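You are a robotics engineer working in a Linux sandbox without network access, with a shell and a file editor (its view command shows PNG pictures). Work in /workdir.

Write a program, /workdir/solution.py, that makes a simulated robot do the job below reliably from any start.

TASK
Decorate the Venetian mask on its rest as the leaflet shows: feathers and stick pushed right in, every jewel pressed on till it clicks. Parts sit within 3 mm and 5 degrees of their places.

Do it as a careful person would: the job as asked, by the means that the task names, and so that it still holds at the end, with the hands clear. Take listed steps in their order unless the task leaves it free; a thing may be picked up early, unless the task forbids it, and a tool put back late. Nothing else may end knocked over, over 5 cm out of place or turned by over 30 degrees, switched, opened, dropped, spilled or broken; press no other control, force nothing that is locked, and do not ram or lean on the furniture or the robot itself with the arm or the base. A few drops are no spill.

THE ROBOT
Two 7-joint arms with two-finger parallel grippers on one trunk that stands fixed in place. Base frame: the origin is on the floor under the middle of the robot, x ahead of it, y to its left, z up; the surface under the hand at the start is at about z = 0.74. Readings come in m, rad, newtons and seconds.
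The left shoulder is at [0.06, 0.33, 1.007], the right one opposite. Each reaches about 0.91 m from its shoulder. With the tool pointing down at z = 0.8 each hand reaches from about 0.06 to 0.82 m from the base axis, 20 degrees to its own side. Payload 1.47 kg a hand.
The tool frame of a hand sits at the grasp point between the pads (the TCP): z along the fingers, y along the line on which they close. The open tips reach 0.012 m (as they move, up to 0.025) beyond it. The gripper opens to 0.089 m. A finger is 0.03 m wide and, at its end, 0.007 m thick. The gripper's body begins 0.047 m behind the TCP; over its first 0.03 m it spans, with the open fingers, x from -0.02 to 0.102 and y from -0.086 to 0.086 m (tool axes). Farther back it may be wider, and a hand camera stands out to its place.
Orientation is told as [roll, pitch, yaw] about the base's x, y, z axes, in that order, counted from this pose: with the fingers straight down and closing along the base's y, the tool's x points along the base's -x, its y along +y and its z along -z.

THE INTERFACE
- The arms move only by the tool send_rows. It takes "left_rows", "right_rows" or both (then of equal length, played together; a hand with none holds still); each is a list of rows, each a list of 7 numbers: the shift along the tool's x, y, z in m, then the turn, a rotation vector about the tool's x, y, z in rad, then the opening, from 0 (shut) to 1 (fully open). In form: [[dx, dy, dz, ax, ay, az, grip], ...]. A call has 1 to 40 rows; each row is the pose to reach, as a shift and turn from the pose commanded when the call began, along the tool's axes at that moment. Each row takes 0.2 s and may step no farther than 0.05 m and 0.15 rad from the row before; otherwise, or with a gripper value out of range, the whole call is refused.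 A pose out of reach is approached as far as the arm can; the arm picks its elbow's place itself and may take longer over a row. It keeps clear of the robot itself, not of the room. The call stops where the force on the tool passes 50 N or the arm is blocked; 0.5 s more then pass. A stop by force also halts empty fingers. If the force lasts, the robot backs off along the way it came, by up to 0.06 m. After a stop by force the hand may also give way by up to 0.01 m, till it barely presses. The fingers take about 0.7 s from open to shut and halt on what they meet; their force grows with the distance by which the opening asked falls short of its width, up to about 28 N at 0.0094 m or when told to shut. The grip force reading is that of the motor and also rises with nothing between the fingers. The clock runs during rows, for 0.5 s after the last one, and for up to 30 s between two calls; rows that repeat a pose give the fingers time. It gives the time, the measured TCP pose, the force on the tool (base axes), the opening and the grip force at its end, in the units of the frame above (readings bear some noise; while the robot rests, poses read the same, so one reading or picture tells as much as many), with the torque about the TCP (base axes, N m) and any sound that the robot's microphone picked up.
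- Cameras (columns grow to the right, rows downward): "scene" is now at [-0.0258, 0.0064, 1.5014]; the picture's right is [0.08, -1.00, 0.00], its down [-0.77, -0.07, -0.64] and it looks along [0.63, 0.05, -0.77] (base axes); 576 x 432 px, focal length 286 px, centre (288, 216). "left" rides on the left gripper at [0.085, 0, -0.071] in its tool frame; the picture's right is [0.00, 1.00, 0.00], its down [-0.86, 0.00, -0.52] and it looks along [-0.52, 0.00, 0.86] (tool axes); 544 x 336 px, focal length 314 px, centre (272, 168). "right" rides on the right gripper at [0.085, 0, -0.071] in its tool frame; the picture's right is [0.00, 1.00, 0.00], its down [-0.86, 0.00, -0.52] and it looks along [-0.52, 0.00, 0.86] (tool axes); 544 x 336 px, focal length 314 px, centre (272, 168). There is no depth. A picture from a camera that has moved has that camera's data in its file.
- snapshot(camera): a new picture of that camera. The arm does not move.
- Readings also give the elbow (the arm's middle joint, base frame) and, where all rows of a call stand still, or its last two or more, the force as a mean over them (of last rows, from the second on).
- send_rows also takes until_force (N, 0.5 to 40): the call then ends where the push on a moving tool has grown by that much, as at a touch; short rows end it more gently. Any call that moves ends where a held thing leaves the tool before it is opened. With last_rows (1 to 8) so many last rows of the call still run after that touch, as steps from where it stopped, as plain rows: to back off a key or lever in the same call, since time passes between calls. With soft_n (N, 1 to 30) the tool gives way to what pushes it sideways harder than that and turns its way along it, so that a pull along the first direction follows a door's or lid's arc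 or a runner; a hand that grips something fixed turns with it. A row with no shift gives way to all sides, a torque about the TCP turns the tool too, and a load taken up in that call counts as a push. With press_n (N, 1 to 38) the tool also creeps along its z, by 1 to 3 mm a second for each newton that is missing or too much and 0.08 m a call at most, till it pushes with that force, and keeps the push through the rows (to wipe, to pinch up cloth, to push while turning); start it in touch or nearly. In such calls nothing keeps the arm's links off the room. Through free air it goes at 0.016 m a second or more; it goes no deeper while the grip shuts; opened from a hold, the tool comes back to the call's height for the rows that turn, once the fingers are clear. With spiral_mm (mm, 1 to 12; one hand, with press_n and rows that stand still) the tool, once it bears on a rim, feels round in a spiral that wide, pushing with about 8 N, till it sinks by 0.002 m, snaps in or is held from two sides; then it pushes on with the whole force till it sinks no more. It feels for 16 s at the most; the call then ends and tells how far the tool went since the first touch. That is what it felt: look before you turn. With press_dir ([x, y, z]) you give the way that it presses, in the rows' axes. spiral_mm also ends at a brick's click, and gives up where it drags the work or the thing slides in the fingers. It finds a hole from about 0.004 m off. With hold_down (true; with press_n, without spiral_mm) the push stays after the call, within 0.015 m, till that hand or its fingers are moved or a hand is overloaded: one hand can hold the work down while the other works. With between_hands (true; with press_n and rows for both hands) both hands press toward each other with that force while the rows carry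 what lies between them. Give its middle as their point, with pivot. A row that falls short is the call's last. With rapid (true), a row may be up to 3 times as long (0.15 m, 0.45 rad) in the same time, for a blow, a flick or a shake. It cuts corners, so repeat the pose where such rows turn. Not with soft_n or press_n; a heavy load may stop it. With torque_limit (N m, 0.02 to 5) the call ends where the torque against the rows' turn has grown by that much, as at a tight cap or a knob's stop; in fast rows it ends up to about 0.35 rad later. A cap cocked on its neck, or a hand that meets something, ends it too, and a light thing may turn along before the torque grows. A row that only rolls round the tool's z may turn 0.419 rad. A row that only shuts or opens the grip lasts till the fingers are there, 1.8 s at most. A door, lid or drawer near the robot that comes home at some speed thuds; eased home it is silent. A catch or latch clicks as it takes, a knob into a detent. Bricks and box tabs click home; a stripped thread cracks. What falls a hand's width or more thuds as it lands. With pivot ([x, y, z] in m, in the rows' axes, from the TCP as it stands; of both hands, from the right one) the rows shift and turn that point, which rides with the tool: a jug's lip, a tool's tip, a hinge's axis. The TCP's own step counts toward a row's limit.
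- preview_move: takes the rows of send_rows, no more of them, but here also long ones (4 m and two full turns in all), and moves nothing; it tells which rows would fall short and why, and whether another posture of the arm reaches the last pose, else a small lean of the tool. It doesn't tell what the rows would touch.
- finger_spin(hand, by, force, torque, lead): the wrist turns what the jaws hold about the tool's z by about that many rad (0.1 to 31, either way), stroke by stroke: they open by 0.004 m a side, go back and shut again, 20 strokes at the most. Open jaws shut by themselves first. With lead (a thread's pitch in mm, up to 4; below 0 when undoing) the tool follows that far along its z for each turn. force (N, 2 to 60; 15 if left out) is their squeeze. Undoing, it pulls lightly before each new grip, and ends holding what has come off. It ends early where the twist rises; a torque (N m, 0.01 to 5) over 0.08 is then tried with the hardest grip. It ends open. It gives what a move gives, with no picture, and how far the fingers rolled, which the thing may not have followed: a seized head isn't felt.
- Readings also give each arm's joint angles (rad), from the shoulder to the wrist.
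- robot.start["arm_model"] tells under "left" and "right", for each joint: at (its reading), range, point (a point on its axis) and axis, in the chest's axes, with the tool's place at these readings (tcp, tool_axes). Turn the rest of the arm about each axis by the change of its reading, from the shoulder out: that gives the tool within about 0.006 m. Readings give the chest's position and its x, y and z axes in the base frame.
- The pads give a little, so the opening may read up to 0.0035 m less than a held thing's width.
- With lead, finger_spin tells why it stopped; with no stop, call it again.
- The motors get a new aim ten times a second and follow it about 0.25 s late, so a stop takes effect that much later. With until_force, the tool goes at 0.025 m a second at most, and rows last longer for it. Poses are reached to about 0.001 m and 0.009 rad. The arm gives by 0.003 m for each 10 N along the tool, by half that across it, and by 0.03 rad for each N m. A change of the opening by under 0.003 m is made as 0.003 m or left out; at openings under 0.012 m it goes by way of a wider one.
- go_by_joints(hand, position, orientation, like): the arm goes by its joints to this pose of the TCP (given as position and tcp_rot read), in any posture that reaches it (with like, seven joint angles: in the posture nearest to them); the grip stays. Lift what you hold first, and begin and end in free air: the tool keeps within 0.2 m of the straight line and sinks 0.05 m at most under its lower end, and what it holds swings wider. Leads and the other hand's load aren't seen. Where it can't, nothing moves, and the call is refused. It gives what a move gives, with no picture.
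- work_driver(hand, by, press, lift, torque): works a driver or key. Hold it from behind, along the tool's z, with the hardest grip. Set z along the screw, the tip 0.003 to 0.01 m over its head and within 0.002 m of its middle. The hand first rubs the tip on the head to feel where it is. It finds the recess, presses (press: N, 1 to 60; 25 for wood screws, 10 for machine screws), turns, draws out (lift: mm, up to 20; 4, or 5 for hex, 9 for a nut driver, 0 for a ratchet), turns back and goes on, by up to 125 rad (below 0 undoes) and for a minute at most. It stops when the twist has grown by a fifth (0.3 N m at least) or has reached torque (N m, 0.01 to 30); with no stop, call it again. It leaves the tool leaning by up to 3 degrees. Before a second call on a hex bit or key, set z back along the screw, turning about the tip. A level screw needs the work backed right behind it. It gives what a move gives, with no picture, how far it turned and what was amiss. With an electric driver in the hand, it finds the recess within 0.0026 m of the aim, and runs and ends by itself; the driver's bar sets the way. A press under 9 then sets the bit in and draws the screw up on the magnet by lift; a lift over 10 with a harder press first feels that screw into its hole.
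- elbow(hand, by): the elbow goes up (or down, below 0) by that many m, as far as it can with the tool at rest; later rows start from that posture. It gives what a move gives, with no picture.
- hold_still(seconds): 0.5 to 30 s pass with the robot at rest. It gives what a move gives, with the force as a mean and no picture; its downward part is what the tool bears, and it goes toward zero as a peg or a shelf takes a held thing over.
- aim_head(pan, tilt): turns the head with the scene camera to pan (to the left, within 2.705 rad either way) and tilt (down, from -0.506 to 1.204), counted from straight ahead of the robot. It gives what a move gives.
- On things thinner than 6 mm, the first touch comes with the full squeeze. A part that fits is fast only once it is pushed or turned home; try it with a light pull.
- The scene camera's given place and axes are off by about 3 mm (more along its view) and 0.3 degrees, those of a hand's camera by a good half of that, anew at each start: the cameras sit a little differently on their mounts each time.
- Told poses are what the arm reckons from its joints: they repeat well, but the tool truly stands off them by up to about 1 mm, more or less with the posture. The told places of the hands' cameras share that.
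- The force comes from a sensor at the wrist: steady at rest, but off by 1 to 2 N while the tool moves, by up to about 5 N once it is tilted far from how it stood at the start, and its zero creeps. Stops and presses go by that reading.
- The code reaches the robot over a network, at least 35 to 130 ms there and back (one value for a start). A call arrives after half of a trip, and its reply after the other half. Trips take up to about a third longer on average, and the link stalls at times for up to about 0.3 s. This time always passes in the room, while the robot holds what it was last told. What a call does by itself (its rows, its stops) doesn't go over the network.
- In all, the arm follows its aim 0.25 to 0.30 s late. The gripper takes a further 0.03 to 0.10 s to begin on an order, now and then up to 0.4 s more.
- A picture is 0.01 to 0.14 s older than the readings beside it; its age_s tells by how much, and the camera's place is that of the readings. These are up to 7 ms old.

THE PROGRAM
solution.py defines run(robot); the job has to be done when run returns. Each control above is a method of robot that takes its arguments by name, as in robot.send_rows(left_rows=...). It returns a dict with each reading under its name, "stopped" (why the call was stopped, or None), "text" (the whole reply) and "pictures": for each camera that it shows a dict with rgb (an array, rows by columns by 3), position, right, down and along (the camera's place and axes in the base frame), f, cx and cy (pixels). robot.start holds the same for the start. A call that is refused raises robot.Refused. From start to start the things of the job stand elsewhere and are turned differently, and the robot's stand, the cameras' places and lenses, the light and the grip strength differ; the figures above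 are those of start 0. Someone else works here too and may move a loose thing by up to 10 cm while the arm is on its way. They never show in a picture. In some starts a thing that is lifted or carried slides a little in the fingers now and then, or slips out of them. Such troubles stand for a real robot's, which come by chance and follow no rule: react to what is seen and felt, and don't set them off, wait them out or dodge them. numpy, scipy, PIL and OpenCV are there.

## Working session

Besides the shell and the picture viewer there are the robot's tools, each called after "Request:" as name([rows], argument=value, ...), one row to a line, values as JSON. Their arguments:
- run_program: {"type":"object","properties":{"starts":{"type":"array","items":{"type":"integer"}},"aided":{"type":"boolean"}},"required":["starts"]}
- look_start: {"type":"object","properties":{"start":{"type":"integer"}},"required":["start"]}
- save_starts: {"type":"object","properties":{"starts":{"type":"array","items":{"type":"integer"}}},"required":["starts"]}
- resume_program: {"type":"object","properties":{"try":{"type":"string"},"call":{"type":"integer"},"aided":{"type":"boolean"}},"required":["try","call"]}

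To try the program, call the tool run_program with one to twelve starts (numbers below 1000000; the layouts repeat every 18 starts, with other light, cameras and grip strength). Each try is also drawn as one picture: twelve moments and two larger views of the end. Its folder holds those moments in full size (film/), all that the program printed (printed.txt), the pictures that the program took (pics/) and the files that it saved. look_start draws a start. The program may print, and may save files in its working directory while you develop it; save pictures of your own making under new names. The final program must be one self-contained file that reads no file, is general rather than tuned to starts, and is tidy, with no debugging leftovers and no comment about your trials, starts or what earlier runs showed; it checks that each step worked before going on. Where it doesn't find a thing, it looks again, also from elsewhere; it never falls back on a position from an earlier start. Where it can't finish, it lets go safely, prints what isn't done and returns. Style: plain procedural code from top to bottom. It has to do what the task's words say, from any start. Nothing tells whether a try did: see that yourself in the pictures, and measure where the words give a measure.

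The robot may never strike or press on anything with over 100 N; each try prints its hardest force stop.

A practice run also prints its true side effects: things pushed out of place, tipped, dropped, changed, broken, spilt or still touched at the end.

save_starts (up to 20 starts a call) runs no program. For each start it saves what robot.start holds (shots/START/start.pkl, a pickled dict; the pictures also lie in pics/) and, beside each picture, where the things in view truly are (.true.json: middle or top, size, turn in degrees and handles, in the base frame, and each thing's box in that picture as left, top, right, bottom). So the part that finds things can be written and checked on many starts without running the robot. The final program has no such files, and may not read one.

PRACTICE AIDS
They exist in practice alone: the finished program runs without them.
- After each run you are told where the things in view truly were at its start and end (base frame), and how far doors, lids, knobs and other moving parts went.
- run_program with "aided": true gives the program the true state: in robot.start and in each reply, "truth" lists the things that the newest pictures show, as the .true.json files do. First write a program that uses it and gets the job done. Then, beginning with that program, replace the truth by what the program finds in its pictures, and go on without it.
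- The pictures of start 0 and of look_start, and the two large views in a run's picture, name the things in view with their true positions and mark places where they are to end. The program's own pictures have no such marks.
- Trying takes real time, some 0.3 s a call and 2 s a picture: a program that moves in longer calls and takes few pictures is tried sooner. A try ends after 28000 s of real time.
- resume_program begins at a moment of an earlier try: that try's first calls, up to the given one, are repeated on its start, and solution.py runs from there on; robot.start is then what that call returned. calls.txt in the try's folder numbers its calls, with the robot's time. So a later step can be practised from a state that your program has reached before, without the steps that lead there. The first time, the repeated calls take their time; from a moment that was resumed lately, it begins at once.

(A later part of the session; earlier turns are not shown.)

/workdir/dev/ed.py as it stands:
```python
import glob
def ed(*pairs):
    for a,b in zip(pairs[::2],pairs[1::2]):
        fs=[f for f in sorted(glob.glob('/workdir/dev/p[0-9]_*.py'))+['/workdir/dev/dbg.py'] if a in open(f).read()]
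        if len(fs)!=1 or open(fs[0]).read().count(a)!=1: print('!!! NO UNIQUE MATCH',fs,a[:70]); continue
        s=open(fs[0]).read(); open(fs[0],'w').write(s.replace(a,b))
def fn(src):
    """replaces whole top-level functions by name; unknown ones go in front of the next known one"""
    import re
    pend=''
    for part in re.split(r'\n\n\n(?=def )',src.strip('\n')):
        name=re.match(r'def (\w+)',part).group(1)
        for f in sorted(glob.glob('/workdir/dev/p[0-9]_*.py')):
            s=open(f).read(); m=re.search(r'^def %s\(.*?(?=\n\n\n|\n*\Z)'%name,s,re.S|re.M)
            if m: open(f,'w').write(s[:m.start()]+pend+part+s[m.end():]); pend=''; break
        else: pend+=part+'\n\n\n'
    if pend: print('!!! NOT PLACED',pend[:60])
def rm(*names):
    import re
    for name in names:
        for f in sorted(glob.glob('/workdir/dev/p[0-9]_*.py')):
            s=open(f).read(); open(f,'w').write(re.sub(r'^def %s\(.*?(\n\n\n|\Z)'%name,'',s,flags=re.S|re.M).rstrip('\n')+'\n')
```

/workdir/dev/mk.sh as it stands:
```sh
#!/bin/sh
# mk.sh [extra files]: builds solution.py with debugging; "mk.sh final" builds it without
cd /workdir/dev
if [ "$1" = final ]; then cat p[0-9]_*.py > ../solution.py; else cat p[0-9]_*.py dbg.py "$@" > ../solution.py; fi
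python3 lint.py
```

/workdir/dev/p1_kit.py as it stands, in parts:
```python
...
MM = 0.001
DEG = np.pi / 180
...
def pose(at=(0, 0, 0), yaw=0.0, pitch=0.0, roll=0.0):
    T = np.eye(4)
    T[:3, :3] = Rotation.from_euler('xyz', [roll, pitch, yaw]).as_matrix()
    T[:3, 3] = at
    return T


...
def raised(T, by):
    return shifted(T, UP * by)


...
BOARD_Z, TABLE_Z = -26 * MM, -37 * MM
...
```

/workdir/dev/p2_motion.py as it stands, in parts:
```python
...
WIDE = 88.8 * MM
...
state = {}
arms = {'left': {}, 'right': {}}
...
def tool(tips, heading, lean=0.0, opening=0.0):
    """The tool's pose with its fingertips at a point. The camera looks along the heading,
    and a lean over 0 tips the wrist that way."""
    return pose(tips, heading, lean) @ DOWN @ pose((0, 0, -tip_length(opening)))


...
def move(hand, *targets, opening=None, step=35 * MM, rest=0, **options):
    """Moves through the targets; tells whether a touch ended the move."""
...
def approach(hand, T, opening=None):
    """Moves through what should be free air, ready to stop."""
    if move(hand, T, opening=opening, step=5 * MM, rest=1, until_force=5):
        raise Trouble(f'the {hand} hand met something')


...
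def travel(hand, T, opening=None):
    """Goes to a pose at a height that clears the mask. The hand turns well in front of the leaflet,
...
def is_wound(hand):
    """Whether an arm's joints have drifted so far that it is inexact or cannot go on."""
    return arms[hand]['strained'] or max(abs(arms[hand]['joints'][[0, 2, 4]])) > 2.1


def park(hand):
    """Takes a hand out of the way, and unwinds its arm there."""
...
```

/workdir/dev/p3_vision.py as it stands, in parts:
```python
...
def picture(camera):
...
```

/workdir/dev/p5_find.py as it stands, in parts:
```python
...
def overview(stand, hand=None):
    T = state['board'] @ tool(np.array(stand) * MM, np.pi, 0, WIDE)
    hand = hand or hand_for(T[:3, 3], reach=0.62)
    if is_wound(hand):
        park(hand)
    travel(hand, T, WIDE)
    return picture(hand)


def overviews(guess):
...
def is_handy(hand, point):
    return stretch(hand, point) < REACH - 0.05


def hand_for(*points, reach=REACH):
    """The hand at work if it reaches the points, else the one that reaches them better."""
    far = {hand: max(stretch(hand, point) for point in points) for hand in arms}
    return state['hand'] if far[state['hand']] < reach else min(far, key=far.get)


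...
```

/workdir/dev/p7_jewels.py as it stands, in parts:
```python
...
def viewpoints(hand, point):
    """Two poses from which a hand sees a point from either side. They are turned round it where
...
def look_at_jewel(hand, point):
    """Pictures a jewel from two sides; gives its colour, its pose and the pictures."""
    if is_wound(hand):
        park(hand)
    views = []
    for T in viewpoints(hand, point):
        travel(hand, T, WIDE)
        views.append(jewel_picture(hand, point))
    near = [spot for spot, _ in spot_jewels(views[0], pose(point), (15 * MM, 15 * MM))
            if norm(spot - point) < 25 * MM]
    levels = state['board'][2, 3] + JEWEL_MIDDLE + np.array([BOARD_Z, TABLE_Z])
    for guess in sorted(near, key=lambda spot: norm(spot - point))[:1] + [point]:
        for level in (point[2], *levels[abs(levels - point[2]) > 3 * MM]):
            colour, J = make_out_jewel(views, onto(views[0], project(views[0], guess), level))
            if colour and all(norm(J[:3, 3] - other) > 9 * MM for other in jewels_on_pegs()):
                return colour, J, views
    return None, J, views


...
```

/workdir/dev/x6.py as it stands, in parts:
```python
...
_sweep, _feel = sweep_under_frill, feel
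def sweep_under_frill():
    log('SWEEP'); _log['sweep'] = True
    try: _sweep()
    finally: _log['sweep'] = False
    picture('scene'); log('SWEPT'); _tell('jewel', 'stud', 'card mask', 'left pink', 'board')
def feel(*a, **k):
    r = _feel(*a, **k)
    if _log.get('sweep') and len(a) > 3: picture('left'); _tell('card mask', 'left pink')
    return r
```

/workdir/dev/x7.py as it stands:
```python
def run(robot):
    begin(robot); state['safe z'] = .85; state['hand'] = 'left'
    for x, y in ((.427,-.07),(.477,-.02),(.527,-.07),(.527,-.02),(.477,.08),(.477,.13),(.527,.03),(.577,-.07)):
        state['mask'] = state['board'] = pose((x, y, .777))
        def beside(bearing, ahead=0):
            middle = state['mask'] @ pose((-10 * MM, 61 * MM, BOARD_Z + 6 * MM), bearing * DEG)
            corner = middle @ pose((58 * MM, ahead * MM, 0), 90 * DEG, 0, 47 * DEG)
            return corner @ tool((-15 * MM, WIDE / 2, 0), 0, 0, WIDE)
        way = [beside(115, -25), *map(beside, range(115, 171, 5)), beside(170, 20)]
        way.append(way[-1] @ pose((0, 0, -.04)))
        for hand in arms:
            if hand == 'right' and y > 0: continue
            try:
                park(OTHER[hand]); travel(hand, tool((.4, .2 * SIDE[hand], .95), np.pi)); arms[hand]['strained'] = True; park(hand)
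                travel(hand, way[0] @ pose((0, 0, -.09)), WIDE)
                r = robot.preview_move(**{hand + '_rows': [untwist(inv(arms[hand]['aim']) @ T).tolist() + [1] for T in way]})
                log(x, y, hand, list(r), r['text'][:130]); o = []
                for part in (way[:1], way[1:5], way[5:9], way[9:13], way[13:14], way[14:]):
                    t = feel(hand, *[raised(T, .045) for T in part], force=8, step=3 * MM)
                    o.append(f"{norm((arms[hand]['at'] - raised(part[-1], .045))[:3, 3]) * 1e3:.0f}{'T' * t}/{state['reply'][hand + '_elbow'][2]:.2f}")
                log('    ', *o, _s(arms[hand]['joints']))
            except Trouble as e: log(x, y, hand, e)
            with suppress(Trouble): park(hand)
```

```bash
cd /workdir; cut -c1-230 runs/033_start172/log.txt | sed "s/'stopped', 'text', //"
```

```text
[0] 0.427 -0.07 left ['every row is in reach', 'truth', 'pictures'] every row is in reach
[0]      1/1.29 1/1.30 10/1.30 25/1.30 43/1.30 62/1.30 (3.1 -0.0 -2.3 2.5 3.1 0.2 -1.5)
[0] 0.427 -0.07 right ['every row is in reach', 'truth', 'pictures'] every row is in reach
[0]      2/1.19 1/1.24 1/1.27 1/1.29 0/1.29 0/1.30 (0.7 0.0 0.4 2.5 -1.2 0.9 0.7)
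[0] 0.477 -0.02 left ['every row is in reach', 'truth', 'pictures'] every row is in reach
[0]      1/1.29 1/1.30 1/1.29 1/1.23 1/1.22 0/1.24 (2.3 0.6 -1.3 2.4 2.7 -0.1 -0.1)
[0] 0.477 -0.02 right ['every row is in reach', 'truth', 'pictures'] every row is in reach
[0]      1/1.12 2/1.20 1/1.24 1/1.27 1/1.27 0/1.28 (0.8 0.2 0.2 2.2 -1.3 0.9 0.6)
[0] 0.527 -0.07 left ['every row is in reach', 'truth', 'pictures'] every row is in reach
[0]      1/1.26 1/1.28 1/1.27 1/1.21 0/1.21 1/1.23 (2.0 0.6 -1.1 2.1 2.7 -0.2 -0.1)
[0] 0.527 -0.07 right ['every row is in reach', 'truth', 'pictures'] every row is in reach
[0]      2/1.14 1/1.21 0/1.25 1/1.27 1/1.28 0/1.29 (0.8 0.2 0.1 2.3 -1.3 0.7 0.6)
[0] 0.527 -0.02 left ['every row is in reach', 'truth', 'pictures'] every row is in reach
[0]      1/1.27 1/1.29 0/1.28 1/1.23 0/1.22 1/1.24 (2.1 0.6 -1.2 2.3 2.7 -0.1 -0.2)
[0] 0.527 -0.02 right the right arm fell short
[0] 0.477 0.08 left ['every row is in reach', 'truth', 'pictures'] every row is in reach
[0]      1/1.28 1/1.29 1/1.30 1/1.26 1/1.24 1/1.25 (-0.6 -0.6 1.4 2.7 2.7 0.0 -0.2)
[0] 0.477 0.13 left ['every row is in reach', 'truth', 'pictures'] every row is in reach
[0]      1/1.26 1/1.21 1/1.12 1/1.13 0/1.16 0/1.19 (2.3 -0.9 -1.5 3.0 1.0 -1.3 0.7)
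[0] 0.527 0.03 left ['every row is in reach', 'truth', 'pictures'] every row is in reach
[0]      0/1.27 1/1.29 0/1.29 1/1.26 0/1.24 1/1.25 (2.2 0.6 -1.4 2.4 2.7 -0.0 -0.3)
[0] 0.577 -0.07 left ['every row is in reach', 'truth', 'pictures'] every row is in reach
[0]      2/1.24 1/1.26 1/1.25 0/1.20 1/1.20 0/1.22 (1.7 0.6 -0.9 2.0 2.6 -0.2 -0.2)
[0] 0.577 -0.07 right the right arm fell short
```

```bash
cd /workdir/dev; cat > e13.py <<'E'
from ed import *
fn('''
def sweep_under_frill():
    """Wipes along the mask's rest with one fingertip, which brings out a jewel that has rolled
    under the left frill."""
    def beside(bearing, ahead=0):
        middle = state['mask'] @ pose((-10 * MM, 61 * MM, BOARD_Z + 5 * MM), bearing * DEG)
        corner = middle @ pose((58 * MM, ahead * MM, 0), 90 * DEG, 0, 47 * DEG)
        return corner @ tool((-15 * MM, WIDE / 2, 0), 0, 0, WIDE)

    way = [beside(115, -25), *map(beside, range(115, 171, 5)), beside(170, 20)]
    hover = way[0] @ pose((0, 0, -90 * MM))
    hand = 'right' if is_handy('right', hover[:3, 3]) else 'left'
    travel(hand, hover, WIDE)
    approach(hand, raised(way[0], 4 * MM))
    feel(hand, raised(way[0], -5 * MM), step=MM)
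    lift = (arms[hand]['at'] - way[0])[2, 3] + 1.8 * MM
    feel(hand, raised(way[0], lift))
    feel(hand, *[raised(T, lift) for T in way[1:]], force=5, step=3 * MM)
    out = arms[hand]['aim'] @ pose((0, 0, -45 * MM))
    move(hand, out, raised(out, 50 * MM), step=8 * MM)
''')
fn('''
def go_to_look(hand, T):
    if is_wound(hand):
        park(hand)
    travel(hand, T, WIDE)


def overview(stand, hand=None):
    T = state['board'] @ tool(np.array(stand) * MM, np.pi, 0, WIDE)
    hand = hand or hand_for(T[:3, 3], reach=0.62)
    go_to_look(hand, T)
    return picture(hand)
''')
ed("""    if is_wound(hand):
        park(hand)
    views = []
    for T in viewpoints(hand, point):
        travel(hand, T, WIDE)
""","""    views = []
    for T in viewpoints(hand, point):
        go_to_look(hand, T)
""","""        sweep_under_frill()
        raise
""","""        with suppress(Trouble):
            sweep_under_frill()
        raise
""")
E
python3 e13.py; sed -i "s/picture('left'); _tell('card mask', 'left pink')/picture(a[0]); _tell('card mask', 'left pink')/" x6.py; echo "_log['limit'] = 4000" >> x6.py; ./mk.sh x6.py
```

```text
1834 lines
```

Request:
run_program(starts=[178,163,177,165,164], aided=true)

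```text
start 178: the program ran to its end; ended at 1254 s after 672 calls; force stops 0; side effects: none; picture: runs/034_start178/film.png
truly, at the start (base frame, m): lilac crown middle [0.513, 0.26, 0.761], turned -90.0 degrees; pink petal middle [0.516, 0.128, 0.761], turned -90.0 degrees; left yellow brow middle [0.394, 0.265, 0.761], turned -90.0 degrees; left pink frill middle [0.416, 0.135, 0.761], turned -90.0 degrees; right yellow brow middle [0.378, -0.405, 0.761], turned -90.0 degrees; right pink frill middle [0.376, -0.275, 0.761], turned -90.0 degrees; purple feather middle [0.556, -0.348, 0.765], turned -180.0 degrees; orange feather middle [0.502, -0.405, 0.765], turned -180.0 degrees; teal feather middle [0.448, -0.348, 0.765], turned -180.0 degrees; gold stick middle [0.283, -0.381, 0.765], turned -180.0 degrees; red jewel middle [0.313, -0.008, 0.758], turned -90.0 degrees; green jewel middle [0.313, 0.037, 0.757], turned -90.0 degrees; blue jewel middle [0.313, 0.082, 0.757], turned -90.0 degrees; blue jewel middle [0.304, 0.143, 0.757], turned 160.0 degrees; teal jewel middle [0.346, 0.163, 0.757], turned -91.0 degrees; card mask middle [0.427, -0.07, 0.774], turned -90.0 degrees
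truly, at the end (base frame, m): lilac crown middle [0.469, -0.07, 0.779], turned -90.0 degrees; pink petal middle [0.454, -0.069, 0.783], turned -90.0 degrees; left yellow brow middle [0.43, -0.003, 0.779], turned -90.0 degrees; left pink frill middle [0.385, 0.03, 0.779], turned -90.0 degrees; right yellow brow middle [0.43, -0.137, 0.779], turned -89.0 degrees; right pink frill middle [0.385, -0.169, 0.779], turned -90.0 degrees; purple feather middle [0.527, 0.01, 0.763], turned -54.0 degrees; orange feather middle [0.553, -0.068, 0.763], turned -88.0 degrees; teal feather middle [0.529, -0.146, 0.763], turned -122.0 degrees; gold stick middle [0.323, -0.202, 0.762], turned 121.0 degrees; red jewel middle [0.446, -0.07, 0.793], turned -57.0 degrees; blue jewel middle [0.45, 0.021, 0.788], turned 132.0 degrees; folded teal t-shirt middle [0.563, -0.604, 0.771], turned -89.0 degrees; red tape gun middle [0.437, -0.836, 0.769], turned 10.0 degrees; folded teal t-shirt middle [0.573, -0.6, 0.75], turned -91.0 degrees
planted red 0 164 66
planted blue 0 129 67
crown: it slipped out of the fingers
lower middle: its jewel was not found
The mask is decorated.

start 163: the program ran to its end; ended at 1290 s after 680 calls; force stops 0; side effects: none; picture: runs/034_start163/film.png
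truly, at the start (base frame, m): lilac crown middle [0.513, 0.26, 0.761], turned -90.0 degrees; pink petal middle [0.516, 0.128, 0.761], turned -90.0 degrees; left yellow brow middle [0.394, 0.265, 0.761], turned -90.0 degrees; left pink frill middle [0.416, 0.135, 0.761], turned -90.0 degrees; right yellow brow middle [0.378, -0.405, 0.761], turned -90.0 degrees; right pink frill middle [0.376, -0.275, 0.761], turned -90.0 degrees; purple feather middle [0.556, -0.348, 0.765], turned -180.0 degrees; orange feather middle [0.502, -0.405, 0.765], turned -180.0 degrees; teal feather middle [0.448, -0.348, 0.765], turned -180.0 degrees; gold stick middle [0.283, -0.381, 0.765], turned -180.0 degrees; red jewel middle [0.313, -0.008, 0.758], turned -90.0 degrees; card mask middle [0.427, -0.07, 0.774], turned -90.0 degrees; mask work board middle [0.408, -0.07, 0.758], turned -90.0 degrees
truly, at the end (base frame, m): lilac crown middle [0.47, -0.07, 0.779], turned -90.0 degrees; pink petal middle [0.454, -0.07, 0.783], turned -90.0 degrees; left yellow brow middle [0.43, -0.003, 0.779], turned -89.0 degrees; left pink frill middle [0.385, 0.028, 0.779], turned -90.0 degrees; right yellow brow middle [0.431, -0.137, 0.779], turned -90.0 degrees; right pink frill middle [0.386, -0.17, 0.779], turned -90.0 degrees; purple feather middle [0.528, 0.009, 0.763], turned -55.0 degrees; orange feather middle [0.552, -0.07, 0.763], turned -90.0 degrees; teal feather middle [0.529, -0.147, 0.763], turned -123.0 degrees; gold stick middle [0.324, -0.203, 0.762], turned 121.0 degrees; blue jewel middle [0.449, 0.021, 0.788], turned -69.0 degrees; folded teal t-shirt middle [0.563, -0.604, 0.771], turned -89.0 degrees; red tape gun middle [0.437, -0.836, 0.769], turned 10.0 degrees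; folded teal t-shirt middle [0.573, -0.6, 0.75], turned -91.0 degrees
planted blue 0 156 65
plant 2: the fingers came down on something
planted green 0 119 63
left crown: its jewel was not found
right cheek: the right arm fell short
left cheek: the right arm fell short
left cheek: the right arm fell short
left cheek: the right arm fell short
left cheek: the right arm fell short
The mask is decorated.

start 177: the program ran to its end; ended at 1186 s after 646 calls; force stops 0; side effects: none; picture: runs/034_start177/film.png
truly, at the start (base frame, m): lilac crown middle [0.563, 0.31, 0.761], turned -90.0 degrees; pink petal middle [0.566, 0.178, 0.761], turned -90.0 degrees; left yellow brow middle [0.444, 0.315, 0.761], turned -90.0 degrees; left pink frill middle [0.466, 0.185, 0.761], turned -90.0 degrees; right yellow brow middle [0.428, -0.355, 0.761], turned -90.0 degrees; right pink frill middle [0.426, -0.225, 0.761], turned -90.0 degrees; purple feather middle [0.606, -0.298, 0.765], turned -180.0 degrees; orange feather middle [0.552, -0.355, 0.765], turned -180.0 degrees; teal feather middle [0.498, -0.298, 0.765], turned -180.0 degrees; gold stick middle [0.333, -0.331, 0.765], turned -180.0 degrees; red jewel middle [0.354, 0.018, 0.758], turned -63.0 degrees; white pearl stud middle [0.323, -0.119, 0.758], turned 66.0 degrees; green jewel middle [0.363, 0.087, 0.757], turned -90.0 degrees; blue jewel middle [0.363, 0.132, 0.757], turned -90.0 degrees; blue jewel middle [0.363, 0.177, 0.757], turned -90.0 degrees; blue jewel middle [0.335, 0.16, 0.757], turned 5.0 degrees
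truly, at the end (base frame, m): lilac crown middle [0.52, -0.019, 0.779], turned -90.0 degrees; pink petal middle [0.505, -0.02, 0.783], turned -90.0 degrees; left yellow brow middle [0.481, 0.048, 0.779], turned -90.0 degrees; left pink frill middle [0.435, 0.08, 0.779], turned -88.0 degrees; right yellow brow middle [0.481, -0.087, 0.779], turned -90.0 degrees; right pink frill middle [0.436, -0.119, 0.779], turned -89.0 degrees; purple feather middle [0.579, 0.057, 0.763], turned -57.0 degrees; orange feather middle [0.602, -0.02, 0.763], turned -91.0 degrees; teal feather middle [0.578, -0.097, 0.763], turned -124.0 degrees; gold stick middle [0.373, -0.153, 0.762], turned 122.0 degrees; blue jewel middle [0.5, 0.071, 0.788], turned -150.0 degrees; red tape gun middle [0.487, -0.786, 0.769], turned 10.0 degrees; folded teal t-shirt middle [0.613, -0.554, 0.771], turned -89.0 degrees; folded teal t-shirt middle [0.623, -0.55, 0.75], turned -91.0 degrees
planted green 94 115 66
planted pearl 0 165 67
upper middle: a jewel lies under an edge of the mask
left crown: the grip missed
The mask is decorated.

start 165: the program ran to its end; ended at 1224 s after 651 calls; force stops 0; side effects: none; picture: runs/034_start165/film.png
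truly, at the start (base frame, m): lilac crown middle [0.613, 0.26, 0.761], turned -90.0 degrees; pink petal middle [0.616, 0.128, 0.761], turned -90.0 degrees; left yellow brow middle [0.494, 0.265, 0.761], turned -90.0 degrees; left pink frill middle [0.516, 0.135, 0.761], turned -90.0 degrees; right yellow brow middle [0.478, -0.405, 0.761], turned -90.0 degrees; right pink frill middle [0.476, -0.275, 0.761], turned -90.0 degrees; purple feather middle [0.656, -0.348, 0.765], turned -180.0 degrees; orange feather middle [0.602, -0.405, 0.765], turned -180.0 degrees; teal feather middle [0.548, -0.348, 0.765], turned -180.0 degrees; gold stick middle [0.383, -0.381, 0.765], turned -180.0 degrees; red jewel middle [0.413, -0.008, 0.758], turned -90.0 degrees; white pearl stud middle [0.369, -0.281, 0.758], turned -122.0 degrees; green jewel middle [0.413, 0.037, 0.757], turned -90.0 degrees; green jewel middle [0.31, 0.013, 0.746], turned 23.0 degrees; blue jewel middle [0.413, 0.082, 0.757], turned -90.0 degrees; blue jewel middle [0.319, 0.074, 0.746], turned 124.0 degrees
truly, at the end (base frame, m): lilac crown middle [0.57, -0.07, 0.779], turned -90.0 degrees; pink petal middle [0.554, -0.07, 0.783], turned -90.0 degrees; left yellow brow middle [0.531, -0.001, 0.779], turned -90.0 degrees; left pink frill middle [0.486, 0.03, 0.779], turned -89.0 degrees; right yellow brow middle [0.531, -0.137, 0.779], turned -90.0 degrees; right pink frill middle [0.486, -0.168, 0.779], turned -90.0 degrees; purple feather middle [0.628, 0.009, 0.763], turned -55.0 degrees; orange feather middle [0.652, -0.069, 0.763], turned -90.0 degrees; teal feather middle [0.628, -0.147, 0.763], turned -124.0 degrees; gold stick middle [0.424, -0.203, 0.762], turned 122.0 degrees;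 blue jewel middle [0.55, 0.022, 0.788], turned -69.0 degrees; red tape gun middle [0.537, -0.836, 0.769], turned 10.0 degrees; folded teal t-shirt middle [0.663, -0.604, 0.771], turned -89.0 degrees; folded teal t-shirt middle [0.673, -0.6, 0.75], turned -91.0 degrees
planted pearl 123 153 65
planted red 0 124 77
right brow: it slipped out of the fingers
lower middle: a jewel lies under an edge of the mask
The mask is decorated.

start 164: the program ran to its end; ended at 1645 s after 852 calls; force stops 0; side effects: none; picture: runs/034_start164/film.png
truly, at the start (base frame, m): lilac crown middle [0.613, 0.31, 0.761], turned -90.0 degrees; pink petal middle [0.616, 0.178, 0.761], turned -90.0 degrees; left yellow brow middle [0.494, 0.315, 0.761], turned -90.0 degrees; left pink frill middle [0.516, 0.185, 0.761], turned -90.0 degrees; right yellow brow middle [0.478, -0.355, 0.761], turned -90.0 degrees; right pink frill middle [0.476, -0.225, 0.761], turned -90.0 degrees; purple feather middle [0.656, -0.298, 0.765], turned 180.0 degrees; orange feather middle [0.602, -0.355, 0.765], turned 180.0 degrees; teal feather middle [0.548, -0.298, 0.765], turned 180.0 degrees; gold stick middle [0.383, -0.331, 0.765], turned -180.0 degrees; red jewel middle [0.413, 0.042, 0.758], turned -90.0 degrees; white pearl stud middle [0.344, 0.245, 0.758], turned 41.0 degrees; green jewel middle [0.39, 0.091, 0.757], turned 25.0 degrees; green jewel middle [0.324, 0.111, 0.746], turned 13.0 degrees; blue jewel middle [0.413, 0.132, 0.757], turned -90.0 degrees; blue jewel middle [0.368, 0.132, 0.757], turned -90.0 degrees
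truly, at the end (base frame, m): lilac crown middle [0.569, -0.019, 0.779], turned -90.0 degrees; pink petal middle [0.554, -0.019, 0.783], turned -90.0 degrees; left yellow brow middle [0.531, 0.048, 0.779], turned -90.0 degrees; left pink frill middle [0.486, 0.08, 0.779], turned -89.0 degrees; right yellow brow middle [0.531, -0.086, 0.779], turned -90.0 degrees; right pink frill middle [0.486, -0.119, 0.779], turned -90.0 degrees; purple feather middle [0.629, 0.058, 0.763], turned -56.0 degrees; orange feather middle [0.653, -0.02, 0.763], turned -91.0 degrees; teal feather middle [0.629, -0.097, 0.763], turned -124.0 degrees; gold stick middle [0.424, -0.154, 0.762], turned 123.0 degrees; blue jewel middle [0.55, 0.072, 0.788], turned -85.0 degrees; red tape gun middle [0.537, -0.786, 0.769], turned 10.0 degrees; folded teal t-shirt middle [0.663, -0.555, 0.771], turned -89.0 degrees
plant 1: plant: none
planted pearl 0 117 65
planted blue 0 164 73
upper middle: its jewel was not found
upper middle: its jewel was not found
upper middle: its jewel was not found
FAILED upper middle
The mask is decorated.
```

```bash
cd /workdir; ls dev; ls
```

```text
a1.py
a10.py
a11.py
a12.py
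a2.py
a3.py
a4.py
a5.py
a6.py
a7.py
a8.py
a9.py
b1.py
b2.py
b3.py
b4.py
b5.py
b6.py
b7.py
b8.py
b9.py
bak10
bak5
bak6
bak7
bak8
bak9
c0.py
c1.py
c20.py
c21.py
c22.py
c23.py
c24.py
c25.py
c26.py
c27.py
c28.py
c29.py
c30.py
c31.py
c32.py
c33.py
c34.py
c35.py
c36.py
c37.py
c38.py
c39.py
c40.py
c41.py
c42.py
c43.py
c44.py
c45.py
c46.py
c47.py
c48.py
c49.py
c50.py
c51.py
c52.py
c53.py
c54.py
c55.py
c56.py
c57.py
c58.py
c59.py
c60.py
c61.py
c62.py
c63.py
c64.py
c65.py
c66.py
c67.py
c68.py
cal0.pkl
cal7.pkl
dbg.py
e1.py
e10.py
e11.py
e12.py
e13.py
e2.py
e3.py
e4.py
e5.py
e6.py
e7.py
e8.py
e9.py
ed.py
fin.py
final_029.py
g1.py
jd.py
jlist.pkl
lib0.py
lint.py
maskortho.pkl
mk.sh
mont.py
off.py
ov.pkl
p1_kit.py
p2_motion.py
p3_vision.py
p4_jewelvision.py
p5_find.py
p6_parts.py
p7_jewels.py
p8_run.py
pv.sh
rs.py
st.py
sym.pkl
t1.py
t2.py
t3.py
t4.py
t5.py
t6.py
t7.py
t8.py
v0.py
x1.py
x2.py
x3.py
x4.py
x5.py
x6.py
x7.py
dev
pics
runs
shots
solution.py
start0
```

```bash
cd /workdir/dev; cat mk.sh; wc -l p*.py; cat c65.py; cat c67.py
```

```text
#!/bin/sh
# mk.sh [extra files]: builds solution.py with debugging; "mk.sh final" builds it without
cd /workdir/dev
if [ "$1" = final ]; then cat p[0-9]_*.py > ../solution.py; else cat p[0-9]_*.py dbg.py "$@" > ../solution.py; fi
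python3 lint.py
  181 p1_kit.py
  194 p2_motion.py
  217 p3_vision.py
  270 p4_jewelvision.py
  187 p5_find.py
  304 p6_parts.py
  326 p7_jewels.py
   44 p8_run.py
 1723 total
from off import *
# last true place of each jewel relative to its peg
for D in sorted(glob.glob('/workdir/runs/032_*')):
    load(D); best={}; tilt=0
    for n in sorted(META):
        d=META[n]
        if d['board'] is None: continue
        for t in d['truth']:
            if t['name']=='card mask': tilt=max(tilt,t['tilt'])
            if 'yaw' in t and ('jewel' in t['name'] or 'stud' in t['name']):
                for peg,(c,_) in JEWELS.items():
                    e=(t['centre']-apply(d['mask'],PEGS[peg]))*1e3
                    if peg in d['done'] and norm(e[:2])<5: best[peg]=f"{e[2]:.1f}"+('' if c in t['name'] and t['tilt']<3 else '!')
    print(D[-12:],'mask tilt',tilt,[best.get(p) for p in JEWELS])
from off import *
import re
for D in sorted(glob.glob('/workdir/runs/03[012]_*')):
    load(D)
    for l in open(D+'/log.txt'):
        m=re.match(r'\[(\d+)\] PRINT (.*left arm fell short)',l)
        if m:
            n=int(m[1]); ks=[k for k in sorted(META) if k<=n][-3:]; o=[]
            for k in ks:
                d=META[k]; c=d['cam']
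                if c!='scene': o.append(f"{k}{c[0]} {d['where'][:4]} {((d[c+'_position']-d['board'][:3,3])*1e3).round().astype(int)}")
            print(D[-12:-9],D[-3:],n,*o,np.round(d['left_joint angles'],1))
```

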